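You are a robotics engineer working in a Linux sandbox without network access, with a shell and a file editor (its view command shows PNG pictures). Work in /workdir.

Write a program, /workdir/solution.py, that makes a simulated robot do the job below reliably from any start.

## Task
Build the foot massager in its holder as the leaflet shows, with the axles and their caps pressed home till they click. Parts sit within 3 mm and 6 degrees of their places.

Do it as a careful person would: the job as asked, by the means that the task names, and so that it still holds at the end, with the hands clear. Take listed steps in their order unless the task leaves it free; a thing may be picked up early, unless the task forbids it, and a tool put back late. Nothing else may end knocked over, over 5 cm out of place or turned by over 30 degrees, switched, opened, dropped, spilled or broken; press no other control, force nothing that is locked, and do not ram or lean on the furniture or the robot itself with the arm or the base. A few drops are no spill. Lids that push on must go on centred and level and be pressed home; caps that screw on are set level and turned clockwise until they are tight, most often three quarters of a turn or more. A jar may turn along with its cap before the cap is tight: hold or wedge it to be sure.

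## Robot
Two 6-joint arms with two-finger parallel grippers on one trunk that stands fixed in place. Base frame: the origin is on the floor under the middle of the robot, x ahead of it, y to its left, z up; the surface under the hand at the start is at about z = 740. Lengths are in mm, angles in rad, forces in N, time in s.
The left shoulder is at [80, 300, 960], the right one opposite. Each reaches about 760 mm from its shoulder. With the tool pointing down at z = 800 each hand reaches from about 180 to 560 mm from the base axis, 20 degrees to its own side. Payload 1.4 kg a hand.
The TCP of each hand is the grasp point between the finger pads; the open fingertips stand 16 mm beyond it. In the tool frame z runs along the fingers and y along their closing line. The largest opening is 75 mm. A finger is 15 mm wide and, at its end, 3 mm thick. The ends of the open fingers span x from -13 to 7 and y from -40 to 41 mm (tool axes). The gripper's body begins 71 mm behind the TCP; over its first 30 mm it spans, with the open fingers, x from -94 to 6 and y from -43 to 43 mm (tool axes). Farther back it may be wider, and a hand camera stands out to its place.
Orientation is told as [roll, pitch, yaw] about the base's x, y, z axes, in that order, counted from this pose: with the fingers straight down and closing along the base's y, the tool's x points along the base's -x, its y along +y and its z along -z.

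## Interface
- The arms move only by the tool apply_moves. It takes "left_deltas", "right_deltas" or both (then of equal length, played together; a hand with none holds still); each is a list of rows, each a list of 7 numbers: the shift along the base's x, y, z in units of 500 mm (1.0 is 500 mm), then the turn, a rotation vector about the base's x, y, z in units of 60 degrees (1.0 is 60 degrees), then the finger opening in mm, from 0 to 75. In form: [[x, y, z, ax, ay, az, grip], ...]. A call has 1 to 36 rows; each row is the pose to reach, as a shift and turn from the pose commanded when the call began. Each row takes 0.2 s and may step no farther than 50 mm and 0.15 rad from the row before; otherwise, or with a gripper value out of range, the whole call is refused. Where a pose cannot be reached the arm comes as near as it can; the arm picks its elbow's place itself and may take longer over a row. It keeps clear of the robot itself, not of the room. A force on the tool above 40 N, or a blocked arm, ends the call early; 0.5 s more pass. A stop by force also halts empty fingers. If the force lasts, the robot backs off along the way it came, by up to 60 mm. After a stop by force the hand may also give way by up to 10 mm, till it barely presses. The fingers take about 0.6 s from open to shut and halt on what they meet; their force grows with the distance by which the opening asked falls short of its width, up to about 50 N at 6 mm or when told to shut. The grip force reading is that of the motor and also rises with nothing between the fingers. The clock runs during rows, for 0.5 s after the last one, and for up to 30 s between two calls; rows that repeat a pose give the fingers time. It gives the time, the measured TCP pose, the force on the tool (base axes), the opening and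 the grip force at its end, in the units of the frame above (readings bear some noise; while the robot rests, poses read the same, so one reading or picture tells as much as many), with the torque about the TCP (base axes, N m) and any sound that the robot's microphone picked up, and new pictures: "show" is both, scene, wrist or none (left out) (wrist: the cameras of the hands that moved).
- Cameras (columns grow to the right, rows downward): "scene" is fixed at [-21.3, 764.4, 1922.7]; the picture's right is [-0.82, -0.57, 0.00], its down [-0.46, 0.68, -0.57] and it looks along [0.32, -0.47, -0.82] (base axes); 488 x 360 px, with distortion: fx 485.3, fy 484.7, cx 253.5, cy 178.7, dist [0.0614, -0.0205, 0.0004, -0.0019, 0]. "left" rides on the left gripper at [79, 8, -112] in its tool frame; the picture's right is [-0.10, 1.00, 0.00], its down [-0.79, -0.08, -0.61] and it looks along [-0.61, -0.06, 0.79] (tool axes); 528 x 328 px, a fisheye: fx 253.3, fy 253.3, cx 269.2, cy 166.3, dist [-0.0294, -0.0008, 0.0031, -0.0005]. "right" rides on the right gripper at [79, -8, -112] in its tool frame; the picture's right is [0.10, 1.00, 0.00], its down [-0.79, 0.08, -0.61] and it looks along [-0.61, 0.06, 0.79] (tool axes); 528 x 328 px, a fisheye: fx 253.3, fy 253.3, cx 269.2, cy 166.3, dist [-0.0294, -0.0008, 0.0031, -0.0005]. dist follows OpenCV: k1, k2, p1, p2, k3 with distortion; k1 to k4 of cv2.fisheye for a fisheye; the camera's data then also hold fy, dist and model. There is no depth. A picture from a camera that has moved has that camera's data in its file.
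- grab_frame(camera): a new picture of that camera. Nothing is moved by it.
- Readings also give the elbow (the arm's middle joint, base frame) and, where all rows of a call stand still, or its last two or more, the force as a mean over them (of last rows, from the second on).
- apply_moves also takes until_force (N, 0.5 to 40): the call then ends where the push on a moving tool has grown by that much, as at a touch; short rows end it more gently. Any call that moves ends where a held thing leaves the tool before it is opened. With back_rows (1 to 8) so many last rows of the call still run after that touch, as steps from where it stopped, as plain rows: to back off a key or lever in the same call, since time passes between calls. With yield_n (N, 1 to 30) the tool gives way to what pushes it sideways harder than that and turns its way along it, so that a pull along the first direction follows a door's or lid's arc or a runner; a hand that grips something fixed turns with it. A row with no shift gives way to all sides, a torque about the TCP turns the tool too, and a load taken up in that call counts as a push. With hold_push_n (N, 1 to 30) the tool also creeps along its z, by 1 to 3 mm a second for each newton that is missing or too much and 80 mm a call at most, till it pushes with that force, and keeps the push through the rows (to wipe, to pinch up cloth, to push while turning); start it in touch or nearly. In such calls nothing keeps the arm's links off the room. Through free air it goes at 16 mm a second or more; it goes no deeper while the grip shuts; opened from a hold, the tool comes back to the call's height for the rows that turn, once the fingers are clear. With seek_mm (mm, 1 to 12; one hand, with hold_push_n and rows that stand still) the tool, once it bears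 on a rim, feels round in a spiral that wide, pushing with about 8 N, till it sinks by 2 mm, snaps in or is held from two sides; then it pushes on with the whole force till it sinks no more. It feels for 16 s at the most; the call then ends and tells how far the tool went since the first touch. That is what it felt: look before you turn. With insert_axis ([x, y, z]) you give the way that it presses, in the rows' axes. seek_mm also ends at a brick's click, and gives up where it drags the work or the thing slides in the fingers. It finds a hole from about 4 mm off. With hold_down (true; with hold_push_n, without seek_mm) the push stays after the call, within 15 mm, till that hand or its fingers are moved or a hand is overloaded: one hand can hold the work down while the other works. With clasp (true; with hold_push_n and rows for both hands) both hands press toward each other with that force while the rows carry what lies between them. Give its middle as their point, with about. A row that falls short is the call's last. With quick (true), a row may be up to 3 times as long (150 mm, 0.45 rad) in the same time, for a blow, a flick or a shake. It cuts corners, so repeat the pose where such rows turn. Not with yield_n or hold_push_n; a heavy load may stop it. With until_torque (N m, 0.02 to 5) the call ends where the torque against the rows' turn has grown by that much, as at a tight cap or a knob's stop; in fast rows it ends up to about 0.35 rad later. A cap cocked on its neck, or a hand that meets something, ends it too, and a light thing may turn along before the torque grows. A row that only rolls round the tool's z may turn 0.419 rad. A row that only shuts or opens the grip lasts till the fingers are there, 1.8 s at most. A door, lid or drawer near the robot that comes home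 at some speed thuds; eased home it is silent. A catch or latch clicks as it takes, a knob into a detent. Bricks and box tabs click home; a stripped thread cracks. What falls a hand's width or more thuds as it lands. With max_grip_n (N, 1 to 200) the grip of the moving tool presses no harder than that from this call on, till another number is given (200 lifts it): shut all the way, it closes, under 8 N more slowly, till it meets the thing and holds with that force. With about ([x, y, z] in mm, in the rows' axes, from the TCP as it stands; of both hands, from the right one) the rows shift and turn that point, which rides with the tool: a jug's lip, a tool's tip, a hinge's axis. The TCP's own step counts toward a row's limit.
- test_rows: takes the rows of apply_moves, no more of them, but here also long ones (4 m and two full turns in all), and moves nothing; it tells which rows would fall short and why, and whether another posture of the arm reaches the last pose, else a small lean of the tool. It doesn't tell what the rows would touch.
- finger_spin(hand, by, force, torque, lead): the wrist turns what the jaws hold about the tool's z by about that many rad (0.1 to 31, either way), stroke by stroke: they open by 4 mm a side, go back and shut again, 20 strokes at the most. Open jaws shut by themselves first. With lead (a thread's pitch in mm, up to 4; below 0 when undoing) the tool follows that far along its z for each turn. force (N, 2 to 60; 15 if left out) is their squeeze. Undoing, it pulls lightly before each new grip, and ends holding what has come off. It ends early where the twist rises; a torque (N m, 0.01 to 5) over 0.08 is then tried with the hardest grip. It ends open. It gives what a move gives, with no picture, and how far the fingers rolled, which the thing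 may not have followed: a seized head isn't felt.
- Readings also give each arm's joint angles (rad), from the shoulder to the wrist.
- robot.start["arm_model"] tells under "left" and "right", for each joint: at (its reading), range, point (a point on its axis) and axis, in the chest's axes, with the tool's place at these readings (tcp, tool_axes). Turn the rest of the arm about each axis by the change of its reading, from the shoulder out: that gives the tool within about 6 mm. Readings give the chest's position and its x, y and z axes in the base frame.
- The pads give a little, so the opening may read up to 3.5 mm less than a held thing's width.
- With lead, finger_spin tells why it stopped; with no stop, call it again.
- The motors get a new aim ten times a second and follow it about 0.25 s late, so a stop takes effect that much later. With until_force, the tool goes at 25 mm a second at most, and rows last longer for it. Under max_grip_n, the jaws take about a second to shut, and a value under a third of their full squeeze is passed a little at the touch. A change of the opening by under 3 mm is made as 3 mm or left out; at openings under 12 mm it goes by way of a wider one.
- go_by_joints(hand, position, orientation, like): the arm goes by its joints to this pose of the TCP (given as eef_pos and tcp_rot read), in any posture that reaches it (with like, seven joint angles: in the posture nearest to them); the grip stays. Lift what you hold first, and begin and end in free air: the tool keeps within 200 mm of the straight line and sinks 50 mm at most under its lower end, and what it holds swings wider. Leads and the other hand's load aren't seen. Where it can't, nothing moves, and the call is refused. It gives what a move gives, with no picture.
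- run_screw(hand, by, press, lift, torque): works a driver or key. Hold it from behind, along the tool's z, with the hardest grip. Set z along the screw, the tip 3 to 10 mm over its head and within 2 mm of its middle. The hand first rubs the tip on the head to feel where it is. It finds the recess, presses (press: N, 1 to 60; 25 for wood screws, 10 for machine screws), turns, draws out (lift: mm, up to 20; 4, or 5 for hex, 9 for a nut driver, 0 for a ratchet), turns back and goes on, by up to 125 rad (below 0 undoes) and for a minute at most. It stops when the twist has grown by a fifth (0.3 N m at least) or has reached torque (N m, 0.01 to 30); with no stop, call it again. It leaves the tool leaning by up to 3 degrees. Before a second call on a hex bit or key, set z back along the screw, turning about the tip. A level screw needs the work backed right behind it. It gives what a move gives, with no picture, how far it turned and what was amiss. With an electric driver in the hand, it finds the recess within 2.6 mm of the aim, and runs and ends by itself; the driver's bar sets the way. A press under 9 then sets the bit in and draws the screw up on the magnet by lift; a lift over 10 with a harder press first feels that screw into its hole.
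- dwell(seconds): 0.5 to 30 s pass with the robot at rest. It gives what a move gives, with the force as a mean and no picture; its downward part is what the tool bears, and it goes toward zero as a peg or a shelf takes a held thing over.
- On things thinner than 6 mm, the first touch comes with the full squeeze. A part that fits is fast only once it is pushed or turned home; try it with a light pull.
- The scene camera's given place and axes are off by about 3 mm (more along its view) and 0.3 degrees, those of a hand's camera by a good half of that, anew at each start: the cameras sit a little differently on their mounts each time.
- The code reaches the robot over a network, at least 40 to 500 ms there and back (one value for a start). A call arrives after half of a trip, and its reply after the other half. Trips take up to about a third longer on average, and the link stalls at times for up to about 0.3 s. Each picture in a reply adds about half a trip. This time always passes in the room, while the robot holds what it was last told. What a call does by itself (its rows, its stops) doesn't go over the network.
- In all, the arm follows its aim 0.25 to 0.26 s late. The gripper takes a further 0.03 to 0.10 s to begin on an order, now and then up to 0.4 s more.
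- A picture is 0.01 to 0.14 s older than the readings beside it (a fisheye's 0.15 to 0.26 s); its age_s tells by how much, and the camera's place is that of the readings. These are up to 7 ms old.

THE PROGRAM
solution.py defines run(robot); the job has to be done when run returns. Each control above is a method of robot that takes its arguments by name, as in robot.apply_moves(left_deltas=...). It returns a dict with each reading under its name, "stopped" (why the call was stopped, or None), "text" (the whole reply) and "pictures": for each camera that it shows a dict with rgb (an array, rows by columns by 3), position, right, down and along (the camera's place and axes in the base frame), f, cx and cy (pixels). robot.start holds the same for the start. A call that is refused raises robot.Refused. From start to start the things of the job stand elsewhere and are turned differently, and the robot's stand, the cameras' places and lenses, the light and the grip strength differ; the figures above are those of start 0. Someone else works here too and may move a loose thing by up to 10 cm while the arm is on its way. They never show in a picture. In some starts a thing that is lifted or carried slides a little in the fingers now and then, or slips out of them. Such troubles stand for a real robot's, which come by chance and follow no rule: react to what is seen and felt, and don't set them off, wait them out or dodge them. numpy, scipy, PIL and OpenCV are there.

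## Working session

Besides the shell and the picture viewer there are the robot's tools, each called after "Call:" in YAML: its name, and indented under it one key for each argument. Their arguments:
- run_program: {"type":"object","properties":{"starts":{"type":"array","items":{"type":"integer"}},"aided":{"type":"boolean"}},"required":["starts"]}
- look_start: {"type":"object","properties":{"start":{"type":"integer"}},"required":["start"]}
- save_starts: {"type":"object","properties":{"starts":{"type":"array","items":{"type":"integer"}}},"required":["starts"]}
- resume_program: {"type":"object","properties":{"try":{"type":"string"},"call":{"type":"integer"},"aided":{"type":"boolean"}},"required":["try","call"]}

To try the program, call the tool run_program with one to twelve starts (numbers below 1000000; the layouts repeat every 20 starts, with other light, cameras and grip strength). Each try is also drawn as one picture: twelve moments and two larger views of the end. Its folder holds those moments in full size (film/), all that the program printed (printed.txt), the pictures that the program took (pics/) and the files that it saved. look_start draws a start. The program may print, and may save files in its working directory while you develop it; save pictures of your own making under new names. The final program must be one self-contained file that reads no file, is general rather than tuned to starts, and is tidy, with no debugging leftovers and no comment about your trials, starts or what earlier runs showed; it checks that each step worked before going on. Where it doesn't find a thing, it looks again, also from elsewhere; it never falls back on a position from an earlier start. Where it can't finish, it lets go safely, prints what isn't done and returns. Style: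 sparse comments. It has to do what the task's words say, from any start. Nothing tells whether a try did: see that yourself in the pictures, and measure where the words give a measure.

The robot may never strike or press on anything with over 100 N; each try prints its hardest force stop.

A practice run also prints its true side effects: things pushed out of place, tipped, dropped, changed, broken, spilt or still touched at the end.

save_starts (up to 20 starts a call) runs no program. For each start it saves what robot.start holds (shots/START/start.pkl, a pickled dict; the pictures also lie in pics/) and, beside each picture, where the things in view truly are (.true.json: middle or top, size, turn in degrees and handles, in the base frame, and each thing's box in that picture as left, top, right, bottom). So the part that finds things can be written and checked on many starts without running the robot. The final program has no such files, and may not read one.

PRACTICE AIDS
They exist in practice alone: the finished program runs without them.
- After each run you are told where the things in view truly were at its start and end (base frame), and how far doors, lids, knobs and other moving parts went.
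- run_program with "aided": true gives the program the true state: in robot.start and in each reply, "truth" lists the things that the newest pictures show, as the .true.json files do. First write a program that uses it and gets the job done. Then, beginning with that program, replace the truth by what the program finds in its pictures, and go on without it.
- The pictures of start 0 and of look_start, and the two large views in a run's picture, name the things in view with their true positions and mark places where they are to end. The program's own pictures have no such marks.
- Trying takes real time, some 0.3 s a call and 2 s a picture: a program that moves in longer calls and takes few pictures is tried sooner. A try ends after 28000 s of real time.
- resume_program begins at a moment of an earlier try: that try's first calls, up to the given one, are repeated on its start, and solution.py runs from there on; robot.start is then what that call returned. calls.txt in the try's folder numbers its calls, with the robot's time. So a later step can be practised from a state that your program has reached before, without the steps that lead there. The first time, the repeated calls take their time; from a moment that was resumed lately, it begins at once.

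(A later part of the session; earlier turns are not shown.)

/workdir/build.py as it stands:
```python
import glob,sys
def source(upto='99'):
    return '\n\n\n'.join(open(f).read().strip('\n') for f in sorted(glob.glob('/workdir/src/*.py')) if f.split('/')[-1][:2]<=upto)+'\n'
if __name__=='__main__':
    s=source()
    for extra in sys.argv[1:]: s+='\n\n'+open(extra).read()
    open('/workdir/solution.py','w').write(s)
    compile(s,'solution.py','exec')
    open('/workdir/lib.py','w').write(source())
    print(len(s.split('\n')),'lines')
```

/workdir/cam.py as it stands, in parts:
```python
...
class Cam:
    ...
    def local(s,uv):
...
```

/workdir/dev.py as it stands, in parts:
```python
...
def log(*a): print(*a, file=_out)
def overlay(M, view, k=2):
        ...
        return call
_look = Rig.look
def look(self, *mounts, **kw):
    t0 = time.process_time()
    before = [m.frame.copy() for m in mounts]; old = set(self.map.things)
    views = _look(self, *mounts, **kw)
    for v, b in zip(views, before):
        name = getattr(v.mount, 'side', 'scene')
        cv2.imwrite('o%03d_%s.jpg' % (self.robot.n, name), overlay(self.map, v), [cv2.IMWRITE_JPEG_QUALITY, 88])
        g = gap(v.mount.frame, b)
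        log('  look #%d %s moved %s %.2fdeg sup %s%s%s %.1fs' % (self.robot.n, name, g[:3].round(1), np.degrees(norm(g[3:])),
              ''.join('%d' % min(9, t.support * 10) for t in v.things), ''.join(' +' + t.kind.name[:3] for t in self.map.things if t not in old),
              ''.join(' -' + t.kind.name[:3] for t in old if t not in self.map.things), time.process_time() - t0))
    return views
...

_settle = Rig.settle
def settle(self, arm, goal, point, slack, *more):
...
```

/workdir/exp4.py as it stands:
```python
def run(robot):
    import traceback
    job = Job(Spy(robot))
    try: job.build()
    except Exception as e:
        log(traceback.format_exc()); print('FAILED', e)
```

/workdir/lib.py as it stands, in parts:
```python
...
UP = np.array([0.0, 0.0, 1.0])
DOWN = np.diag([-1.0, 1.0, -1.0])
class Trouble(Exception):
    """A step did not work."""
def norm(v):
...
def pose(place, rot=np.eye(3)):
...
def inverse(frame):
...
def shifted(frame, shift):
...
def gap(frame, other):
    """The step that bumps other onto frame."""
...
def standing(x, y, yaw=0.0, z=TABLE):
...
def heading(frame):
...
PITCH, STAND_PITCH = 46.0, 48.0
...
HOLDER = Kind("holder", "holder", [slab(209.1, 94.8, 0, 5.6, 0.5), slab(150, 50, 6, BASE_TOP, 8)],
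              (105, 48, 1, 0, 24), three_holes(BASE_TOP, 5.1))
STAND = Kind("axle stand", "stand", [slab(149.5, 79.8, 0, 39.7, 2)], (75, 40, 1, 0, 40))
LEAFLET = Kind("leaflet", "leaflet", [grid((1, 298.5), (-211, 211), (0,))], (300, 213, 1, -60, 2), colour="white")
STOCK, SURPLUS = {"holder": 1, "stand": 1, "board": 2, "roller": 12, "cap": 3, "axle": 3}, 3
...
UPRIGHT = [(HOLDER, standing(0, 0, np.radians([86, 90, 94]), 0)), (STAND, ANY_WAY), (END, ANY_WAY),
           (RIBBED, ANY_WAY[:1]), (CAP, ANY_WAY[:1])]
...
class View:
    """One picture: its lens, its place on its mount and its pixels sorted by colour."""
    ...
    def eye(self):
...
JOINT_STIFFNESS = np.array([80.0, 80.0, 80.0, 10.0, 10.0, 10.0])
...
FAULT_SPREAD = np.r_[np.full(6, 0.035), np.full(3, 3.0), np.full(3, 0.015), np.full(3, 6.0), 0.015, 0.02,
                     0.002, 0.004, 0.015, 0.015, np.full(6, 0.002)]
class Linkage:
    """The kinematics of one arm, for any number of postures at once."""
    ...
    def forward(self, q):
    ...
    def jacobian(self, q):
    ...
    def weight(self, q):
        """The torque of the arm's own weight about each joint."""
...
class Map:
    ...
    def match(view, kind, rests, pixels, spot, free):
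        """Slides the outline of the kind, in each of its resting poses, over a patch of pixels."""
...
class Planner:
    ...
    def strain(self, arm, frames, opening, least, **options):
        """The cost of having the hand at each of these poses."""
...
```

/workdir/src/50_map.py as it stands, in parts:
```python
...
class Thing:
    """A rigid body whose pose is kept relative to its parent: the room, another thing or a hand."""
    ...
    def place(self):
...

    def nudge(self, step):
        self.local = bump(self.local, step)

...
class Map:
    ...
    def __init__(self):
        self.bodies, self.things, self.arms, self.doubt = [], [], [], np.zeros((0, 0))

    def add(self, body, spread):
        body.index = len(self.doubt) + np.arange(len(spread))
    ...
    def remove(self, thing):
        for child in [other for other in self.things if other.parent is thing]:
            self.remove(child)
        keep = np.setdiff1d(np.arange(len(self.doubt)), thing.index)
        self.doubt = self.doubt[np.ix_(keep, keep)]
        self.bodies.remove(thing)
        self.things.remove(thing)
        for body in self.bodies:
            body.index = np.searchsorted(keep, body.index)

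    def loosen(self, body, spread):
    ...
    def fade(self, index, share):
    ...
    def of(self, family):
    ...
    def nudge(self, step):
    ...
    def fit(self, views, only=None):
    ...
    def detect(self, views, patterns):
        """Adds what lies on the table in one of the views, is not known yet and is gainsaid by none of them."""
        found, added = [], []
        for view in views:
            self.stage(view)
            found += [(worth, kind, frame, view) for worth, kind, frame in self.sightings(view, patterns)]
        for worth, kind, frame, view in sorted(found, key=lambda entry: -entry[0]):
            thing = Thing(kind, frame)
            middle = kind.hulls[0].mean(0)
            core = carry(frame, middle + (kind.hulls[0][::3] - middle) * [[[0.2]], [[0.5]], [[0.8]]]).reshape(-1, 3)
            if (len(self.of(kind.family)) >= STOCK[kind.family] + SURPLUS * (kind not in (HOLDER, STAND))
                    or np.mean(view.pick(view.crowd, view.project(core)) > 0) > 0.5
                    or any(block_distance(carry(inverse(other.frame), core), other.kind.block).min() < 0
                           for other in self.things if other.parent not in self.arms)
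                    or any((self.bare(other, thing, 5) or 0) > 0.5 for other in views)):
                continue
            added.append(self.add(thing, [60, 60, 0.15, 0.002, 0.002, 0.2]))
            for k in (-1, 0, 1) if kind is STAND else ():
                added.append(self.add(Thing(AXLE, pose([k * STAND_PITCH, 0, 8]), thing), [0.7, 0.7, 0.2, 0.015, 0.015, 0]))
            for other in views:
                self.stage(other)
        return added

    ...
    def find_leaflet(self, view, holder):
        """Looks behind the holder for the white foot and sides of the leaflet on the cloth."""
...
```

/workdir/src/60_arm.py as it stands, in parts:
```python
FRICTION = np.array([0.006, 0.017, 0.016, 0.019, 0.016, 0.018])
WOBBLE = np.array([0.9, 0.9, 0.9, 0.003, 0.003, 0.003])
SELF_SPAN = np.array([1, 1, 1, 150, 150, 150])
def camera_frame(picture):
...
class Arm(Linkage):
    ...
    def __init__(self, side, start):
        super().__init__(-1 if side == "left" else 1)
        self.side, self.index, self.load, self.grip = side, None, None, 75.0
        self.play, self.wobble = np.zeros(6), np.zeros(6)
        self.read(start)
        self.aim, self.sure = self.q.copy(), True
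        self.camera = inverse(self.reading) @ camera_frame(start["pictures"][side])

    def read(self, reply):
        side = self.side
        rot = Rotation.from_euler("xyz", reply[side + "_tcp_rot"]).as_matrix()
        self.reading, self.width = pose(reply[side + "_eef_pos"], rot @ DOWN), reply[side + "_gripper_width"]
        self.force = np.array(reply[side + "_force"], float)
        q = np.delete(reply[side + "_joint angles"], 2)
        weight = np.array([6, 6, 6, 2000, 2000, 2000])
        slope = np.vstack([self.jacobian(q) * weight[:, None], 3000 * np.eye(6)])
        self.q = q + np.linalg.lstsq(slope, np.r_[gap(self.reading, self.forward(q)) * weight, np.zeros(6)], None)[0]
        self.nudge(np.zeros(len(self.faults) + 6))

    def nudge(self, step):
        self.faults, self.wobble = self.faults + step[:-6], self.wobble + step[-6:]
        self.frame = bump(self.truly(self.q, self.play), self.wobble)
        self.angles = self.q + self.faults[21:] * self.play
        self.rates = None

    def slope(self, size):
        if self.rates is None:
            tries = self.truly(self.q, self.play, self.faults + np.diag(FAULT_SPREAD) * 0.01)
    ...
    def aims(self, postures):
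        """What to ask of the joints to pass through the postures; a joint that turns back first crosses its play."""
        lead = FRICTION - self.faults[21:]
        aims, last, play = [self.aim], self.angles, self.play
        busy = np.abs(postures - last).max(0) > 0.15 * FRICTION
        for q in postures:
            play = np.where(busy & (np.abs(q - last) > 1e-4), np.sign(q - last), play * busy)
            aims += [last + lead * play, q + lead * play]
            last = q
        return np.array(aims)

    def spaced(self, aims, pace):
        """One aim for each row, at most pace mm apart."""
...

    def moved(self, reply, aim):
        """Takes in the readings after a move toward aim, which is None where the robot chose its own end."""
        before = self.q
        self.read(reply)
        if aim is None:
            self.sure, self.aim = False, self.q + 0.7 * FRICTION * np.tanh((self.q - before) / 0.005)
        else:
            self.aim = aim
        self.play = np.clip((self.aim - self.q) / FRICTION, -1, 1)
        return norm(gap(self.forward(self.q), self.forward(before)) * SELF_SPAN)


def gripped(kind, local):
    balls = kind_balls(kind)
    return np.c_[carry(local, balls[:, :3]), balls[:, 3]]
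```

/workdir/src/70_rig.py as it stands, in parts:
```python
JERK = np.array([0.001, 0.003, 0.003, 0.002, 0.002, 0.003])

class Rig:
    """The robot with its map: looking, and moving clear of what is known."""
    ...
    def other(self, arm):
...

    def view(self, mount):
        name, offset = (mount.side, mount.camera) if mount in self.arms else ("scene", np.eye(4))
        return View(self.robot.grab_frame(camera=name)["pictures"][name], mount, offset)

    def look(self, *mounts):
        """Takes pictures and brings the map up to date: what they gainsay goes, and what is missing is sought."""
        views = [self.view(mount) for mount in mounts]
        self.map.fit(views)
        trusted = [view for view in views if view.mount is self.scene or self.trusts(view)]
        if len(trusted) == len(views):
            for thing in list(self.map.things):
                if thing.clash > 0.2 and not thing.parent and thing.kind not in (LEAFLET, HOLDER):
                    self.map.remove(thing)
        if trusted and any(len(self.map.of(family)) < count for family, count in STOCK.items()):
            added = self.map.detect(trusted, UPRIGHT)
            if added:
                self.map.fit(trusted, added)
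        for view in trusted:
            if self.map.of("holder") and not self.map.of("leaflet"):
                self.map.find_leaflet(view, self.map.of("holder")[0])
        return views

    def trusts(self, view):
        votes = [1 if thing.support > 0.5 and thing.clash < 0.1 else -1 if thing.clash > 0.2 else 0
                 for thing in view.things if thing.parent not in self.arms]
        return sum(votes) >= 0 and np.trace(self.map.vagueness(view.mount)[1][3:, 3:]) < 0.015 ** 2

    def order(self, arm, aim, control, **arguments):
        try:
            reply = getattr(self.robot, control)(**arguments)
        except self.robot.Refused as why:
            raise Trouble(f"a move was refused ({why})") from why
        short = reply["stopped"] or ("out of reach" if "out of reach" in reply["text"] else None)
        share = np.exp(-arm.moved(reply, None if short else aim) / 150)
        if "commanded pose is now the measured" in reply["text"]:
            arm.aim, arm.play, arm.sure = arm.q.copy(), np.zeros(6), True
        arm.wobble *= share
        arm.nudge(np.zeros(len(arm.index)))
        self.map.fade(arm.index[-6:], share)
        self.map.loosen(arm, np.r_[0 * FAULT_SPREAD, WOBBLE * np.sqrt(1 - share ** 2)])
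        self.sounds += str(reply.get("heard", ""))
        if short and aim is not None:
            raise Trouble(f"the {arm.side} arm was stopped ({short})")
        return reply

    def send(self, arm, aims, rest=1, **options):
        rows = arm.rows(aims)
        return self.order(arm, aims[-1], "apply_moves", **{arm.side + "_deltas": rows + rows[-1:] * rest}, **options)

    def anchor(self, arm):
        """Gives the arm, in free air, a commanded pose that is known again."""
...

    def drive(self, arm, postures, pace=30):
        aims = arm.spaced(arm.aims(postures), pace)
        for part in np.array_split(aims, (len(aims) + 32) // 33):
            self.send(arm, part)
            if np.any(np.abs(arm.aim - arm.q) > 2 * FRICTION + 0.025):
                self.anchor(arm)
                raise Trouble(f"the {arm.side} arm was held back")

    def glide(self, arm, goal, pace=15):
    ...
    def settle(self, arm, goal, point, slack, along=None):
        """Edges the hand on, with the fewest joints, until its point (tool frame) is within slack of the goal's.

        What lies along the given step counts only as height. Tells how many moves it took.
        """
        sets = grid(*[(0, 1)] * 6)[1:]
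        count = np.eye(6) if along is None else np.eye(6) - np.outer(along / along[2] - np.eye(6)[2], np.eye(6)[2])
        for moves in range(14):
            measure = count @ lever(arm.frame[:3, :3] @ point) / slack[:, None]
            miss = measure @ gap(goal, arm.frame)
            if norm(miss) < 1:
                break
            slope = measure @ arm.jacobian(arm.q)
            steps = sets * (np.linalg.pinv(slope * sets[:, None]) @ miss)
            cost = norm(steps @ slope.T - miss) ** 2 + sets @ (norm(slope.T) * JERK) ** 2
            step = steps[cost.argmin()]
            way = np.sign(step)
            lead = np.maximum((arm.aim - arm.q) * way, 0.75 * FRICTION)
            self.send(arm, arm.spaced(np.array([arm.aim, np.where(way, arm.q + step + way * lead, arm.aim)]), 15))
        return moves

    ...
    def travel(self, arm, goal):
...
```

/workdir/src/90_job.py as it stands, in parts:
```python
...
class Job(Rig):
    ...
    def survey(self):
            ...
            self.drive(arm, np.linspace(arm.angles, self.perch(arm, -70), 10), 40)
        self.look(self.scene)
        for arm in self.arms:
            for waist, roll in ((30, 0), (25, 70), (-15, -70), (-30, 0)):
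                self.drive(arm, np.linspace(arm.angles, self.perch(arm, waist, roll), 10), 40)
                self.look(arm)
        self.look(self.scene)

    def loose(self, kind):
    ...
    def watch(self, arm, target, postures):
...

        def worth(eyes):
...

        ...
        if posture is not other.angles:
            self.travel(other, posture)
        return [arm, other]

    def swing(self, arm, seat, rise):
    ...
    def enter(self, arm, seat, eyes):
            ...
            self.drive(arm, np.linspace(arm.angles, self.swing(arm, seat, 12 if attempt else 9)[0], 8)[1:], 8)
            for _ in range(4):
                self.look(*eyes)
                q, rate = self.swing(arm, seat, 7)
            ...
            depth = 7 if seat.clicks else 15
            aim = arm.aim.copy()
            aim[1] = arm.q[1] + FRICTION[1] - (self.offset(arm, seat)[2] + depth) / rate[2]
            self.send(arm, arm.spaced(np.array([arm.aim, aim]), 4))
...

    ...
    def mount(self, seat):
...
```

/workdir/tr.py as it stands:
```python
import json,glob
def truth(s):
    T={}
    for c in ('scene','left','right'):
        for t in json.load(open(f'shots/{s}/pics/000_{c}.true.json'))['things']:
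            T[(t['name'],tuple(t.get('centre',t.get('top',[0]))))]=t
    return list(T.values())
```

```bash
cd /workdir; cat > an8.py <<'EOF'
import pickle,numpy as np,collections
np.set_printoptions(precision=1,suppress=True,linewidth=220)
D=pickle.load(open('/workdir/runs/015_start3/pulse.pkl','rb'))
P=collections.defaultdict(list); X=collections.defaultdict(list); T=collections.defaultdict(list)
for tag,side,q0,a0,s,q1 in D:
    if tag[0]=='pulse':
        _,reach,j,n,amp=tag; P[reach,j,n,abs(amp)].append((q1-q0)[j]*1000*np.sign(amp)); X[j].append(np.delete(np.abs(q1-q0),j).max()*1000)
    if tag[0]=='dither': T[tag[1:]+(side,)].append((q1-s[-1])*1000)
for reach in (330,520):
  for j in range(6):
    for n in (1,2):
        print(reach,'j%d'%(j+1),'n',n,' | '.join('%.1f: '%a+' '.join('%.0f'%v for v in P[reach,j,n,a]) for a in (1.2,1.6,2.0,2.5,3.2)))
print({j:np.percentile(v,[50,95]) for j,v in X.items()})
for k,v in T.items(): print(k,'mean',np.mean(v,0),'sd',np.std(v,0))
EOF
python3 an8.py; cat runs/015_start3/log.txt | head -5
```

```text
330 j1 n 1 1.2: -0 0 0 -0 2 -0 0 -0 | 1.6: -0 2 -0 2 -0 -0 -0 -0 | 2.0: -2 -0 1 0 -0 2 -2 2 | 2.5: 1 -0 -1 0 -0 1 -0 -0 | 3.2: -2 -0 0 -1 -2 3 -0 2
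330 j1 n 2 1.2: 1 -1 0 0 0 2 -0 0 | 1.6: 0 -0 -2 2 -0 -0 -1 -0 | 2.0: -1 0 1 -2 -1 2 -0 2 | 2.5: 3 -1 2 -1 1 6 1 7 | 3.2: 3 2 3 4 6 6 2 7
330 j2 n 1 1.2: 0 0 0 0 0 0 -0 0 | 1.6: -0 2 0 4 -0 -0 -0 0 | 2.0: 7 0 7 7 -1 2 1 0 | 2.5: 9 9 10 12 8 5 3 0 | 3.2: 20 29 19 18 14 12 7 9
330 j2 n 2 1.2: -0 7 3 8 0 0 -0 -0 | 1.6: 12 11 12 4 -0 -0 0 0 | 2.0: 12 18 12 18 14 7 10 5 | 2.5: 22 23 19 23 16 15 14 16 | 3.2: 27 22 29 23 15 14 19 17
330 j3 n 1 1.2: -0 -1 0 0 -0 0 0 0 | 1.6: 0 7 3 0 0 0 -0 0 | 2.0: 6 4 7 2 0 1 -0 0 | 2.5: 10 10 11 11 2 11 0 0 | 3.2: 21 16 15 12 12 19 2 7
330 j3 n 2 1.2: 2 4 0 7 0 0 0 1 | 1.6: 5 1 6 0 0 10 0 0 | 2.0: 17 12 16 11 9 11 2 10 | 2.5: 21 10 17 13 18 13 14 17 | 3.2: 26 16 30 10 11 23 10 19
330 j4 n 1 1.2: 0 -0 0 0 0 0 -0 0 | 1.6: 0 5 0 3 0 0 0 0 | 2.0: 0 5 0 7 3 -0 3 0 | 2.5: 7 10 7 10 7 8 5 5 | 3.2: 14 16 12 12 14 19 14 10
330 j4 n 2 1.2: 0 7 0 5 0 -0 0 0 | 1.6: 5 4 5 5 0 7 1 7 | 2.0: 10 14 12 16 10 11 9 3 | 2.5: 19 22 18 24 21 18 18 14 | 3.2: 20 30 20 30 22 21 23 11
330 j5 n 1 1.2: -0 -0 0 0 0 0 0 -0 | 1.6: 0 -0 0 0 -0 0 0 -0 | 2.0: 0 3 1 2 3 1 1 1 | 2.5: 4 5 2 2 4 4 4 4 | 3.2: 9 11 7 6 7 7 8 8
330 j5 n 2 1.2: -1 0 0 -0 1 -0 -0 0 | 1.6: 4 4 5 3 1 5 4 3 | 2.0: 4 7 5 7 3 4 5 4 | 2.5: 11 10 13 7 10 12 11 14 | 3.2: 19 18 18 18 21 14 19 14
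330 j6 n 1 1.2: 1 -0 2 0 2 3 1 2 | 1.6: 5 2 3 -0 3 4 2 3 | 2.0: 7 1 7 3 10 8 7 7 | 2.5: 8 7 9 5 12 12 11 9 | 3.2: 13 11 10 11 12 19 12 17
330 j6 n 2 1.2: 3 1 2 1 5 7 4 5 | 1.6: 12 8 12 9 10 9 10 8 | 2.0: 13 12 16 9 9 19 11 17 | 2.5: 11 14 14 12 11 16 11 19 | 3.2: 14 15 12 15 15 18 16 19
520 j1 n 1 1.2: -1 0 -0 0 0 0 -0 0 | 1.6: 0 -0 -0 0 1 0 1 -0 | 2.0: -0 -0 0 -1 -0 1 -2 1 | 2.5: 0 -2 0 -0 1 1 2 0 | 3.2: 0 -1 0 -1 -0 4 0 3
520 j1 n 2 1.2: -2 -0 -0 0 -0 2 2 -0 | 1.6: -0 -0 -0 -1 -2 2 -0 1 | 2.0: 1 0 0 -1 -0 4 -0 3 | 2.5: 2 -0 1 0 -0 6 -1 5 | 3.2: 7 4 3 3 5 9 3 7
520 j2 n 1 1.2: 0 1 -1 0 -1 -0 -0 0 | 1.6: 0 0 0 -0 0 -1 0 0 | 2.0: -0 3 -0 2 -0 0 0 -0 | 2.5: 6 4 2 7 0 -0 0 0 | 3.2: 11 7 12 1 -0 1 -0 0
520 j2 n 2 1.2: -0 -0 -0 0 -0 0 0 0 | 1.6: 2 0 2 5 -0 0 -0 -0 | 2.0: 9 7 15 8 -0 0 0 -0 | 2.5: 19 28 21 16 0 -0 1 -0 | 3.2: 33 28 35 30 7 8 10 5
520 j3 n 1 1.2: 0 -0 0 0 0 0 0 0 | 1.6: 0 0 0 0 0 0 0 1 | 2.0: 5 0 0 -0 -0 6 0 1 | 2.5: 5 9 6 2 0 2 0 1 | 3.2: 17 12 19 9 6 18 0 12
520 j3 n 2 1.2: 0 -0 -0 -0 -0 1 2 0 | 1.6: 2 5 12 6 -0 7 0 14 | 2.0: 19 5 19 -0 2 14 1 14 | 2.5: 19 6 22 1 17 21 16 19 | 3.2: 31 9 28 19 5 16 14 26
520 j4 n 1 1.2: -0 2 0 -0 0 -0 -0 -0 | 1.6: 4 3 1 2 0 0 -0 -0 | 2.0: 2 3 2 13 7 2 2 4 | 2.5: 12 -0 5 7 4 3 7 4 | 3.2: 12 14 7 16 19 16 13 12
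520 j4 n 2 1.2: -2 0 0 -0 3 0 7 0 | 1.6: 3 11 0 7 10 9 5 9 | 2.0: 12 19 12 14 9 7 3 3 | 2.5: 26 23 21 17 14 17 14 16 | 3.2: 30 31 29 18 26 25 21 22
520 j5 n 1 1.2: -0 -1 0 -0 0 0 -0 -0 | 1.6: -0 0 -0 -0 0 0 -0 -0 | 2.0: 1 1 -0 1 2 2 2 2 | 2.5: 3 5 3 2 7 5 5 2 | 3.2: 9 12 7 11 7 9 7 8
520 j5 n 2 1.2: -0 -0 0 0 0 0 0 -0 | 1.6: 4 4 -0 3 -0 3 -0 -0 | 2.0: 7 3 7 4 7 5 8 4 | 2.5: 13 16 12 15 14 13 14 13 | 3.2: 17 21 20 20 15 15 21 13
520 j6 n 1 1.2: 1 -0 0 0 3 0 4 -0 | 1.6: 6 3 5 4 4 4 5 3 | 2.0: 11 5 8 2 8 7 7 7 | 2.5: 10 8 11 7 13 13 8 8 | 3.2: 14 12 12 11 12 17 15 14
520 j6 n 2 1.2: 6 4 5 4 7 5 5 6 | 1.6: 13 7 12 6 9 11 10 10 | 2.0: 15 12 15 10 12 17 14 16 | 2.5: 16 12 12 14 15 15 13 15 | 3.2: 14 16 11 10 14 15 12 14
{0: array([0.3, 1.6]), 1: array([1. , 2.4]), 2: array([0.7, 1.9]), 3: array([0.6, 2.1]), 4: array([0.8, 2.3]), 5: array([0.5, 1.8])}
(330, 1, 2.2, 1.0, 'left') mean [ 0.8  2.6  0.9 -0.8 -0.  -0. ] sd [3.  4.  3.1 3.2 4.2 1.5]
(330, 1, 2.2, 1.0, 'right') mean [ 0.5  1.9  0.3  1.3  0.1 -3.7] sd [1.8 2.3 2.5 1.8 3.5 1.6]
(330, 2, 1.8, 0.7, 'left') mean [ 0.2  5.1  0.6 -0.2  1.5 -0.2] sd [1.4 1.8 1.5 2.1 0.8 1.8]
(330, 2, 1.8, 0.7, 'right') mean [-1.3  4.7 -0.3  3.8 -0.3 -4.6] sd [1.1 1.8 2.2 1.6 0.8 1.4]
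(330, 1, 2.2, 2.2, 'left') mean [-1.4  3.3  1.1 -0.1  1.   0.6] sd [2.3 2.1 1.6 1.8 2.5 4.7]
(330, 1, 2.2, 2.2, 'right') mean [-1.6  1.7  0.4  2.7  1.9 -4.1] sd [2.5 2.  2.8 5.1 2.1 2.7]
(520, 1, 2.2, 1.0, 'left') mean [-1.9 -3.2  2.4 -1.8 -0.3  0.1] sd [2.  3.3 3.5 1.7 2.5 1. ]
(520, 1, 2.2, 1.0, 'right') mean [-1.8 -2.7  3.   0.2 -1.3 -2.2] sd [1.3 3.1 3.2 2.1 2.9 1.4]
(520, 2, 1.8, 0.7, 'left') mean [-0.5  0.8  5.2 -1.9  0.1  0.3] sd [0.8 2.9 2.6 1.6 1.1 1.3]
(520, 2, 1.8, 0.7, 'right') mean [-1.3  3.4  0.7  2.6  1.2 -1.2] sd [0.8 3.6 2.9 2.  1.4 0.8]
(520, 1, 2.2, 2.2, 'left') mean [-0.6 -1.   4.8 -1.8  1.4 -0.8] sd [2.1 3.6 2.3 2.7 2.5 5.4]
(520, 1, 2.2, 2.2, 'right') mean [-1.  -0.1  2.1  1.2  1.7 -2.4] sd [2.  3.1 5.7 4.4 2.6 3.2]
refused ('dither', 330, 1, 3.0, 1.0)
refused ('dither', 330, 1, 3.0, 1.0)
refused ('dither', 330, 1, 3.0, 1.0)
refused ('dither', 330, 1, 3.0, 1.0)
refused ('dither', 330, 1, 3.0, 1.0)
```

```bash
cd /workdir; cat > an9.py <<'EOF'
from dbg import *
import re,glob
def parse(f):
    for l in open(f):
        m=re.match(r'(\d+) (\w+) (\d+) daim \[(.*?)\] dq \[(.*?)\] lag \[(.*?)\] F .* q \[(.*?)\]',l)
        if m: yield m.group(2),int(m.group(3)),*[np.array(m.group(k).split(),float) for k in (4,5,6,7)]
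if __name__=='__main__':
  files=[f for p in sys.argv[1:] for f in glob.glob(p+'/moves.txt')]
  R=[r for f in files for r in parse(f)]
  K=Linkage(1)
  for j in range(6):
    S=[(np.sign(dq[j]),K.weight(q)[j],lag[j]) for side,n,da,dq,lag,q in R if abs(dq[j])>40 and np.sign(lag[j])==np.sign(dq[j]) and abs(lag).max()<70]
    S=np.array(S); s,w,l=S.T
    A=np.c_[s,s*abs(w),np.ones(len(s)),w]
    c=np.linalg.lstsq(np.vstack([A,.3*np.eye(4)*[0,1,0,1]]),np.r_[l,0,0,0,0],None)[0]
    print(j+1,len(S),'a,b,bias,g',c,'sd',(A@c-l).std().round(1),'w range',np.percentile(w,[5,95]), 'plain sd',(abs(l)-abs(l).mean()).std().round(1))
EOF
python3 an9.py 'runs/00[89]*' 'runs/01*'
```

```text
1 77 a,b,bias,g [6.51 0.   0.97 0.  ] sd 3.7 w range [0. 0.] plain sd 3.8
2 54 a,b,bias,g [12.92  1.48 -0.68 -0.01] sd 4.2 w range [ 4.74 12.57] plain sd 5.7
3 47 a,b,bias,g [-22.87   7.41   5.27  -1.17] sd 6.0 w range [4.49 5.99] plain sd 7.3
4 60 a,b,bias,g [19.35 10.89 -1.05 -8.52] sd 9.7 w range [0.31 1.05] plain sd 12.1
5 28 a,b,bias,g [ 15.53   0.43   1.06 -14.54] sd 5.9 w range [-0.33  0.35] plain sd 6.4
6 75 a,b,bias,g [20.38 -0.   -0.01  0.  ] sd 5.5 w range [-0.  0.] plain sd 5.5
```

```bash
cd /workdir; python3 -c "
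import json;print(json.load(open('runs/013_start2/pics/'+sorted(__import__('os').listdir('runs/013_start2/pics'))[6])))" | cut -c1-600
python3 - <<'EOF'
s=open('/workdir/src/60_arm.py').read()
s=s.replace("FRICTION = np.array([0.006, 0.017, 0.016, 0.019, 0.016, 0.018])\n",
"FRICTION = np.array([0.0065, 0.013, 0.0095, 0.016, 0.015, 0.019])\n")
s=s.replace('''        self.play, self.wobble = np.zeros(6), np.zeros(6)
        self.read(start)
        self.aim, self.sure = self.q.copy(), True
''','''        self.play, self.wobble, self.aim, self.sure = np.zeros(6), np.zeros(6), None, True
        self.stiction = np.tile([1.1, 1.3, 1.5, 1.3, 1.9, 1.1], (2, 1))
        self.read(start)
''')
a=s.index('    def read('); b=s.index('    def nudge(')
s=s[:a]+'''    def read(self, reply):
        side = self.side
        rot = Rotation.from_euler("xyz", reply[side + "_tcp_rot"]).as_matrix()
        self.width, self.force = reply[side + "_gripper_width"], np.array(reply[side + "_force"], float)
        self.reckon(pose(reply[side + "_eef_pos"], rot @ DOWN), np.delete(reply[side + "_joint angles"], 2))

    def reckon(self, reading, q):
        weight = np.array([6, 6, 6, 2000, 2000, 2000])
        slope = np.vstack([self.jacobian(q) * weight[:, None], 3000 * np.eye(6)])
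        self.q = q + np.linalg.lstsq(slope, np.r_[gap(reading, self.forward(q)) * weight, np.zeros(6)], None)[0]
        self.reading, self.aim = reading, self.q.copy() if self.aim is None else self.aim
        self.play = np.clip((self.aim - self.q) / self.drag(self.q), -1, 1)
        self.nudge(np.zeros(len(self.faults) + 6))

    def drag(self, q):
        """How far each moving joint trails its aim."""
        return FRICTION + 0.12 * np.abs(self.weight(q)) / JOINT_STIFFNESS

'''+s[b:]
s=s.replace('''        lead = FRICTION - self.faults[21:]
''','').replace('''        for q in postures:
            play = np.where''','''        for q, lead in zip(postures, self.drag(postures) - self.faults[21:]):
            play = np.where''')
a=s.index('    def moved('); b=s.index('def gripped(')
s=s[:a]+'''    def pulse(self, step):
        """Aims that jolt the joints over their friction by this small step and leave them without strain."""
        way = np.sign(step)
        jolt = way * self.stiction[(way > 0) * 1, range(6)] * self.drag(self.q) + step * [1, 1.6, 1.6, 1.6, 2.2, 2]
        jolt *= min(1, 0.1 / (norm(self.jacobian(self.q)[3:] @ jolt) + 1e-9))
        slow = np.where(np.arange(6) == 0, jolt, step)
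        return self.q + np.array([0 * step, jolt, slow, slow, step])

    def learn(self, step, went):
        short = (np.abs(step) - went * np.sign(step) + 0.002 * (went * np.sign(step) < 0.001)) * (step != 0)
        which = (step > 0) * 1, range(6)
        self.stiction[which] = np.clip(self.stiction[which] + np.clip(0.7 * short / self.drag(self.q), -0.25, 0.25), 0.5, 3)


'''+s[b:]
open('/workdir/src/60_arm.py','w').write(s)

s=open('/workdir/src/70_rig.py').read()
s=s.replace("JERK = np.array([0.001, 0.003, 0.003, 0.002, 0.002, 0.003])","JERK = np.array([0.001, 0.002, 0.002, 0.002, 0.0015, 0.002])")
a=s.index('    def view('); b=s.index('    def trusts(')
s=s[:a]+'''    def view(self, mount):
        if mount is self.scene:
            return View(self.robot.grab_frame(camera="scene")["pictures"]["scene"], mount, np.eye(4))
        picture = self.robot.grab_frame(camera=mount.side)["pictures"][mount.side]
        mount.reckon(camera_frame(picture) @ inverse(mount.camera), mount.q)
        return View(picture, mount, mount.camera)

    def measure(self, *mounts):
        views = [self.view(mount) for mount in mounts]
        self.map.fit(views)
        return views

    def look(self, *mounts):
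        """Takes pictures and brings the map up to date: what they gainsay goes, and what is missing is sought."""
        views = self.measure(*mounts)
        trusted = [view for view in views if view.mount is self.scene or self.trusts(view)]
        if len(trusted) == len(views):
            for thing in list(self.map.things):
                if thing.clash > 0.2 and not thing.parent and thing.kind not in (LEAFLET, HOLDER):
                    self.map.remove(thing)
        wanted = [pattern for pattern in UPRIGHT if len(self.map.of(pattern[0].family)) < STOCK[pattern[0].family]]
        added = self.map.detect(trusted, wanted) if wanted else []
        if added:
            self.map.fit(trusted, added)
        for view in trusted:
            if self.map.of("holder") and not self.map.of("leaflet"):
                self.map.find_leaflet(view, self.map.of("holder")[0])
        return views

'''+s[b:]
a=s.index('    def order('); b=s.index('    def send(')
s=s[:a]+'''    def order(self, arm, aim, control, **arguments):
        try:
            reply = getattr(self.robot, control)(**arguments)
        except self.robot.Refused as why:
            raise Trouble(f"a move was refused ({why})") from why
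        short = reply["stopped"] or ("out of reach" if "out of reach" in reply["text"] else None)
        before, arm.aim, arm.sure = arm.reading, aim, arm.sure and not short
        for each in self.arms:
            each.read(reply)
        if short:
            arm.aim = arm.q.copy()
        share = 0.97 * np.exp(-norm(gap(arm.reading, before) * SELF_SPAN) / 150)
        arm.wobble *= share
        arm.nudge(np.zeros(len(arm.index)))
        self.map.fade(arm.index[-6:], share)
        self.map.loosen(arm, np.r_[0 * FAULT_SPREAD, WOBBLE * np.sqrt(1 - share ** 2)])
        self.sounds += str(reply.get("heard", ""))
        if short:
            raise Trouble(f"the {arm.side} arm was stopped ({short})")

'''+s[b:]
s=s.replace("        return self.order(arm, aims[-1]","        self.order(arm, aims[-1]")
s=s.replace('''            self.send(arm, part)
            if np.any(np.abs(arm.aim - arm.q) > 2 * FRICTION + 0.025):
                self.anchor(arm)
''','''            self.send(arm, part)
            if np.any(np.abs(arm.aim - arm.q) > 2 * arm.drag(arm.q) + 0.025):
                self.ease(arm)
''')
s=s.replace('''    def drive(self''','''    def ease(self, arm):
        self.send(arm, arm.spaced(np.array([arm.aim, arm.q]), 15))

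    def drive(self''')
s=s.replace('''            way = np.sign(step)
            lead = np.maximum((arm.aim - arm.q) * way, 0.75 * FRICTION)
            self.send(arm, arm.spaced(np.array([arm.aim, np.where(way, arm.q + step + way * lead, arm.aim)]), 15))
''','''            step, before = step * min(1, 0.02 / np.abs(step).max()), arm.q
            self.send(arm, arm.pulse(step), rest=0)
            arm.learn(step, arm.q - before)
''')
open('/workdir/src/70_rig.py','w').write(s)

s=open('/workdir/src/50_map.py').read()
s=s.replace('''        self.bodies, self.things, self.arms, self.doubt = [], [], [], np.zeros((0, 0))
''','''        self.bodies, self.things, self.arms, self.doubt = [], [], [], np.zeros((0, 0))
        self.racked, self.stand_heading = [-1, 0, 1], 0.0
''')
s=s.replace('''        for child in [other for other in self.things if other.parent is thing]:
            self.remove(child)
''','''        children = [other for other in self.things if other.parent is thing]
        if thing.kind is STAND:
            self.racked = [round(axle.local[0, 3] / STAND_PITCH) for axle in children]
            self.stand_heading = heading(thing.frame)
        for child in children:
            self.remove(child)
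''')
s=s.replace('''            thing = Thing(kind, frame)
''','''            if kind is STAND and np.cos(heading(frame) - self.stand_heading) < 0:
                frame = frame @ standing(0, 0, np.pi, 0)
            thing = Thing(kind, frame)
''')
s=s.replace("for k in (-1, 0, 1) if kind is STAND else ():","for k in self.racked if kind is STAND else ():")
open('/workdir/src/50_map.py','w').write(s)

s=open('/workdir/src/90_job.py').read()
s=s.replace('''        self.look(arm)
        self.glide(arm, shifted(arm.frame, 50 * UP))
''','''        self.measure(arm)
        lifted = shifted(arm.frame, 52 * UP)
        for _ in range(3):
            if lifted[2, 3] - arm.frame[2, 3] > 6:
                self.glide(arm, lifted, 10)
''')
s=s.replace("self.look(*eyes)","self.measure(*eyes)")
s=s.replace('''            aim = arm.aim.copy()
            aim[1] = arm.q[1] + FRICTION[1] - (self.offset''','''            aim = arm.q.copy()
            aim[1] += arm.drag(arm.q)[1] - (self.offset''')
s=s.replace('''            for _ in range(4):
                self.measure''','''            self.ease(arm)
            for _ in range(4):
                self.measure''')
s=s.replace('''            t0 = time.process_time()
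''','''            self.look(self.scene)
            t0 = time.process_time()
''')
s=s.replace('''            self.travel(other, posture)
''','''            self.travel(other, posture)
            self.ease(other)
''')
open('/workdir/src/90_job.py','w').write(s)

d=open('/workdir/dev.py').read()
a=d.index('_look = Rig.look'); b=d.index('_settle = ')
d=d[:a]+'''_measure = Rig.measure
def measure(self, *mounts):
    t0 = time.process_time()
    before = [m.frame.copy() for m in mounts]
    views = _measure(self, *mounts)
    for v, b in zip(views, before):
        name = getattr(v.mount, 'side', 'scene')
        cv2.imwrite('o%03d_%s.jpg' % (self.robot.n, name), overlay(self.map, v), [cv2.IMWRITE_JPEG_QUALITY, 85])
        g = gap(v.mount.frame, b); load = getattr(v.mount, 'load', None)
        log('  look #%d %s moved %s %.2fdeg sup %s %s %.1fs' % (self.robot.n, name, g[:3].round(1), np.degrees(norm(g[3:])),
              ''.join('%d' % min(9, t.support * 10) for t in v.things), '' if not load else 'load %s %s %.2f' % (load.local[:3, 3].round(1), (load.local[:3, 2] * 57).round(1), load.support), time.process_time() - t0))
    return views
Rig.measure = measure
_look = Rig.look
def look(self, *mounts, **kw):
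    old = set(self.map.things)
    views = _look(self, *mounts, **kw)
    text = ''.join(' +%s%s' % (t.kind.name[:3], t.place[:2].round()) for t in self.map.things if t not in old) + ''.join(' -%s%s' % (t.kind.name[:3], t.place[:2].round()) for t in old if t not in self.map.things)
    if text: log('  MAP #%d' % self.robot.n, text if len(text) < 200 else len(self.map.things))
    return views
Rig.look = look

'''+d[b:]
open('/workdir/dev.py','w').write(d)
EOF
python3 build.py dev.py exp4.py
```

```text
{'position': [84.8, -278.5, 1775.0], 'right': [0.7969, -0.6041, 0.0], 'down': [-0.5533, -0.7299, -0.4015], 'along': [0.2425, 0.3199, -0.9159], 'f': 432.0, 'cx': 253.5, 'cy': 178.7, 'fy': 431.4, 'dist': [0.0614, -0.0205, 0.0004, -0.0019, 0], 'model': 'radial', 'age_s': 0.044}
1552 lines
```

Call:
run_program:
  starts: [2]

```text
start 2: the program ran to its end; ended at 262 s after 161 calls; force stops 0; side effects: fm roller6 is still touched; picture: runs/016_start2/film.png
truly, at the start (base frame, mm): ribbed roller middle [277.0, 190.0, 761.0], turned 111.0 degrees; knobbed roller middle [214.0, -158.0, 761.0], turned -95.0 degrees; ribbed roller middle [509.0, -26.0, 761.0], turned -156.0 degrees; knobbed roller middle [317.0, -273.0, 761.0], turned -161.0 degrees; ribbed roller middle [323.0, 265.0, 761.0], turned -100.0 degrees; knobbed roller middle [291.0, -122.0, 761.0], turned -23.0 degrees; middle rail middle [242.0, -3.0, 747.0], turned -91.0 degrees; knobbed roller middle [393.0, -406.0, 761.0], turned -62.0 degrees; ribbed roller middle [498.0, 39.0, 761.0], turned -167.0 degrees; knobbed roller middle [480.0, -89.0, 761.0], turned -10.0 degrees; ribbed roller middle [278.0, -350.0, 761.0], turned -133.0 degrees; knobbed roller middle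 [353.0, 404.0, 761.0], turned 93.0 degrees; ribbed roller middle [355.0, 207.0, 761.0], turned -2.0 degrees; end board middle [230.0, 378.0, 749.0], turned -90.0 degrees; wooden axle middle [462.0, -192.0, 860.0], turned -85.0 degrees; wooden axle middle [466.0, -240.0, 860.0], turned -85.0 degrees
truly, at the end (base frame, mm): ribbed roller middle [381.0, 96.0, 785.0], turned 128.0 degrees; knobbed roller middle [214.0, -158.0, 761.0], turned -95.0 degrees; ribbed roller middle [509.0, -26.0, 761.0], turned -156.0 degrees; knobbed roller middle [317.0, -273.0, 761.0], turned -161.0 degrees; ribbed roller middle [323.0, 265.0, 761.0], turned -100.0 degrees; knobbed roller middle [287.0, -118.0, 805.0], turned -22.0 degrees; middle rail middle [242.0, -3.0, 747.0], turned -91.0 degrees; knobbed roller middle [393.0, -406.0, 761.0], turned -62.0 degrees; ribbed roller middle [498.0, 39.0, 761.0], turned -167.0 degrees; knobbed roller middle [480.0, -89.0, 761.0], turned -10.0 degrees; ribbed roller middle [278.0, -350.0, 761.0], turned -133.0 degrees; knobbed roller middle [353.0, 404.0, 761.0], turned 93.0 degrees; ribbed roller middle [355.0, 207.0, 761.0], turned -2.0 degrees; end board middle [230.0, 378.0, 749.0], turned -90.0 degrees; wooden axle middle [381.0, 95.0, 862.0], turned -91.0 degrees; wooden axle middle [379.0, 50.0, 862.0], turned 55.0 degrees
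FAILED the left arm has no free way
```

```bash
cd /workdir; sed -n 11,175p runs/016_start2/log.txt | grep -v "  press" | cut -c1-190
```

```text
  look #21 right moved [ 1.8 -0.9  0.4] 0.14deg sup 409899990080099003  0.2s
  look #22 scene moved [0.5 0.4 0.7] 0.07deg sup 99999999899888999899850  0.3s
  look #23 scene moved [0.3 0.2 0.5] 0.04deg sup 99999999899888999899850  0.3s
PLAN #23 the axle at -14 mm over hole 3 left [ 464.93 -190.28  747.97] [ 0.25 -0.83 -0.5 ] None 0.3
  look #25 left moved [-3.2  0.  -1.3] 0.29deg sup 990985000980  0.3s
  look #27 left moved [ 1.5 -1.3  2.4] 0.50deg sup 990996094  0.2s
  settle #27 0 0 calls [ 0.2  0.2 -1.5  0.  -0.7 -0.6] -> [ 0.2  0.2 -1.5  0.  -0.7 -0.6]
  look #29 left moved [ 0.2 -0.5  0.4] 0.18deg sup 540985075 load [87.3 -2.1 57. ] [-49.1  -0.  -29. ] 0.43 0.2s
  width 8.9 in hand [87.3  -2.1  56.96] [-0.86 -0.   -0.51]
  look #37 left moved [ 0.2 -1.2  1.2] 0.60deg sup 978999989899999659 load [85.5 -2.5 56.5] [-48.9   0.3 -29.3] 0.98 0.5s
  look #37 right moved [-2.7 -0.7 -1.3] 0.33deg sup 0978999998990899999965  0.6s
  look #41 left moved [-0.  -0.3  1.6] 0.27deg sup 9789999998998999859 load [85.9 -2.4 55.9] [-49.    0.3 -29.1] 1.00 0.5s
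  look #41 right moved [-0.2  0.1  0. ] 0.08deg sup 0978999999990899899985  0.6s
  settle #41 0 0 calls [-0.9 -0.3 -1.4 -0.   0.1 -0. ] -> [-0.9 -0.3 -1.4 -0.   0.1 -0. ]
  dipped [ 2.1  -0.04 -4.06] F [-2.9  0.8  3.4] lag [ 3. 30.  1.  4.  1.  2.]
   #48 ['heard: snap']
  relaxed [ -0.17   0.39 -12.93] 0.9 F [ 1.6  1.1 -0.6] snap
  look #53 left moved [-0.  -0.8  1.1] 0.23deg sup 97899999998999999748  0.5s
  look #53 right moved [0.3 0.2 0.2] 0.07deg sup 0978999999990899999974  0.5s
  seated [0.5  0.69 0.51] [-0.62 -0.13 57.  ] 0.9852941176470589 0.0
  look #54 scene moved [0.3 0.1 0.4] 0.03deg sup 99069399897058959899650  0.3s
PLAN #54 the axle at -14 mm over hole 2 right [ 468.66 -238.58  747.91] [ 0.57 -0.66 -0.5 ] None 0.2
  look #56 right moved [-0.2  1.   0.1] 0.18deg sup 7998250780  0.2s
  look #58 right moved [ 0.7 -0.   1. ] 0.33deg sup 699800900  0.1s
  settle #60 2 2 calls [ 0.7  3.8  0.7  0.3 -0.3  0.5] -> [ 0.1 -0.2 -0.3  0.2  0.4  0.3]
  look #62 right moved [ 0.3 -0.2  0.5] 0.11deg sup 619700901 load [65.4 -1.4 41.6] [-49.6   0.2 -28.1] 0.20 0.2s
  width 8.2 in hand [65.42 -1.41 41.56] [-0.87  0.   -0.49]
  look #68 right moved [ 0.1  0.1 -0.5] 0.22deg sup 99999899099950 load [64.5 -1.5 37.9] [-49.5   0.7 -28.3] 1.00 0.4s
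  look #68 left moved [-1.  -0.   0.4] 0.54deg sup 9999990899099995  0.5s
  look #72 right moved [0.1 0.3 0.3] 0.22deg sup 9999969909995 load [65.6 -1.6 37.5] [-49.5   0.6 -28.2] 0.98 0.4s
  look #72 left moved [-0.2  0.1 -0.1] 0.06deg sup 9996990699099995  0.5s
  settle #74 2 2 calls [ 3.1 -0.6 -0.1 -0.1 -0.6  0. ] -> [ 0.5  0.2  0.3  0.   0.1 -0.1]
  dipped [ 0.05 -0.12 -3.18] F [-1.2 -1.6  4. ] lag [ 0. 33. -1.  9.  0.  2.]
   #81 ['heard: snap']
  relaxed [ -2.75  -2.49 -12.07] 1.3 F [-1.1  0.3 -0.7] snap
  look #86 right moved [-1.7  1.5 -0.5] 0.28deg sup 9999939909909930  0.4s
  look #86 left moved [-0.   0.2 -0.3] 0.05deg sup 9998990399099993  0.5s
  seated [-0.63  0.1   0.95] [ 0.8   0.   56.99] 0.9247311827956989 0.0
  look #87 scene moved [0.4 0.1 0.4] 0.04deg sup 08959896999860500859050  0.3s
PLAN #87 the axle at -14 mm over hole 1 right [ 471.98 -286.09  747.81] [ 0.69 -0.52 -0.5 ] None 0.2
  look #89 right moved [ 2.1 -0.8 -0.5] 0.59deg sup 9970001  0.1s
  look #91 right moved [ 0.3 -1.1  1.8] 0.25deg sup 99800  0.1s
  settle #92 1 1 calls [ 0.9  2.7 -1.1  0.2 -0.4 -0.1] -> [-0.4  0.3  0.1 -0.7 -0.3 -0.7]
  look #94 right moved [ 0.5 -0.4 -0.1] 0.26deg sup 94800 load [87.3 -1.8 55.2] [-49.5   0.3 -28.3] 0.42 0.1s
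  width 8.5 in hand [87.31 -1.84 55.16] [-0.87  0.   -0.5 ]
  look #98 right moved [-0.4  1.3  0.9] 0.32deg sup 999996999099940 load [86.2 -1.8 55.6] [-48.8   0.3 -29.4] 0.70 0.5s
  look #98 left moved [-0.2  0.3 -0.3] 0.06deg sup 9999996999099994  0.5s
  look #102 right moved [-0.6  0.1  0.1] 0.07deg sup 999999899399950 load [86.5 -1.8 55.1] [-48.9   0.2 -29.3] 0.95 0.4s
  look #102 left moved [-0.2  0.2 -0.2] 0.06deg sup 9999999899399995  0.5s
  settle #105 3 3 calls [-1.3 -1.4 -0.2  0.1  0.6  0. ] -> [ 0.  -0.3  0.3  0.2 -0.2  0.8]
  look #107 right moved [-0.6  0.4  0.2] 0.15deg sup 999999999099950 load [86.7 -1.8 54.9] [-48.9   0.2 -29.3] 1.00 0.4s
  look #107 left moved [-0.1  0.3 -0.2] 0.07deg sup 9998999999099995  0.5s
  settle #108 1 1 calls [ 0.8 -0.7  0.2  0.2 -0.3  0. ] -> [-0.3 -0.   0.2  0.3 -0.2  0.2]
  dipped [-0.75 -0.36 -2.78] F [-3.3 -1.8  3.4] lag [ 1. 34.  0.  2.  0.  2.]
   #115 ['heard: snap']
  relaxed [ -1.88  -1.01 -12.84] 1.6 F [-0.1  0.6 -0.5] snap
  look #120 right moved [-1.6  1.3  0.3] 0.28deg sup 999988699099099049  0.5s
  look #120 left moved [ 0.1  0.3 -0.1] 0.06deg sup 9996988699099994  0.5s
  seated [-0.74  0.28  0.37] [ 1.08 -0.23 56.99] 0.8588235294117647 0.0
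  look #121 scene moved [0.2 0.1 0.2] 0.02deg sup 09979885909860904859050  0.3s
PLAN #121 the ribbed roller at 0 mm over hole 3 right [277.2  191.88 739.84] [ 0.11  0.7  -0.71] None 0.5
  look #124 right moved [-1.2 -0.5 -0.6] 0.17deg sup 990098694  0.2s
  look #126 right moved [-0.7  0.9  1.9] 0.22deg sup 99006553  0.2s
  settle #126 0 0 calls [ 2.  -0.5  0.   0.3 -0.4 -0.5] -> [ 2.  -0.5  0.   0.3 -0.4 -0.5]
  look #128 right moved [-0.4  0.8  0.8] 0.15deg sup 99086043 load [18.2 -1.5 22.1] [-39.4   0.2 -41.2] 0.45 0.2s
  width 35.4 in hand [18.17 -1.55 22.1 ] [-0.69  0.   -0.72]
  look #134 right moved [-0.6  0.4  0.9] 0.15deg sup 7098990795 load [18.7 -1.6 21.2] [-38.4  -0.  -42.1] 0.90 0.4s
  look #134 left moved [1.6 1.8 1.1] 0.23deg sup 00998900799090905  0.4s
  look #138 right moved [-0.5  0.6  1.2] 0.16deg sup 70098999565 load [18.6 -1.6 21.2] [-38.4   0.1 -42.1] 0.69 0.4s
  look #138 left moved [0.3 0.3 0.3] 0.05deg sup 00998900599090605  0.4s
  settle #141 3 3 calls [ 2.1 -0.   2.4  0.5  0.1  0. ] -> [-0.5  0.1 -0.4  0.3  0.1  1. ]
  look #143 right moved [-1.3  0.8  0.5] 0.20deg sup 7098999485 load [18.6 -1.5 21.2] [-38.4  -0.1 -42.1] 0.88 0.4s
  look #143 left moved [0.3 0.2 0.5] 0.04deg sup 00998900499090805  0.4s
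  settle #144 1 1 calls [ 0.9 -0.8 -1.   0.3 -0.2  0. ] -> [-0.2 -0.1 -0.5  0.5 -0.   0.2]
  dipped [ -0.4   -0.92 -13.83] F [-0.6 -1.7  0.7] lag [ 1. 30. -0.  0. -1.  0.]
  threaded [  0.3   -0.13 -30.44] 0.4 F [5.7 5.  2.2]
   #147 ['heard: thud']
  look #150 right moved [-1.2  1.6  1.2] 0.24deg sup 708899655  0.4s
  look #150 left moved [0.1 0.1 0.4] 0.06deg sup 00988900599090005  0.4s
  seated [0. 0. 0.] [ 0.  0. 57.] 0.0 0.0
  look #151 scene moved [-0.   0.1  0.1] 0.01deg sup 88960009899009009809020  0.3s
PLAN #151 the knobbed roller at 0 mm over hole 2 left [ 291.65 -120.56  739.91] [ 0.12 -0.7  -0.71] None 0.7
  look #154 left moved [-0.6  0.1 -2.9] 0.59deg sup 970865509860  0.2s
  look #156 left moved [ 1.4 -1.7  2.6] 0.45deg sup 8909704400650  0.2s
  settle #156 0 0 calls [ 1.  -0.2 -0.7 -0.1 -0.3  0.6] -> [ 1.  -0.2 -0.7 -0.1 -0.3  0.6]
  look #158 left moved [ 1.2 -1.1  1.5] 0.27deg sup 8703604405250 load [17.8 -1.3 24.1] [-41.   -1.8 -39.6] 0.45 0.2s
  width 37.0 in hand [17.81 -1.3  24.11] [-0.72 -0.03 -0.69]
Traceback (most recent call last):
  File "solution.py", line 1549, in run
    try: job.build()
         ~~~~~~~~~^^
  File "solution.py", line 1468, in build
    self.mount(seat)
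    ~~~~~~~~~~^^^^^^
  File "solution.py", line 1460, in mount
    self.fit(arm, seat)
    ~~~~~~~~^^^^^^^^^^^
  File "solution.py", line 1438, in fit
    self.travel(arm, postures[0])
    ~~~~~~~~~~~^^^^^^^^^^^^^^^^^^
  File "solution.py", line 1093, in travel
    self.drive(arm, self.route(arm, goal))
                    ~~~~~~~~~~^^^^^^^^^^^
  File "solution.py", line 1087, in route
    raise Trouble(f"the {arm.side} arm has no free way")
<run_path>.Trouble: the left arm has no free way
```

```bash
cd /workdir; R=runs/016_start2; python3 mont.py v/a.png 2 0.75 $R/o126_right.jpg $R/o143_right.jpg $R/o143_left.jpg $R/o150_right.jpg $R/o150_left.jpg $R/o151_scene.jpg
```

```text
(no output)
```

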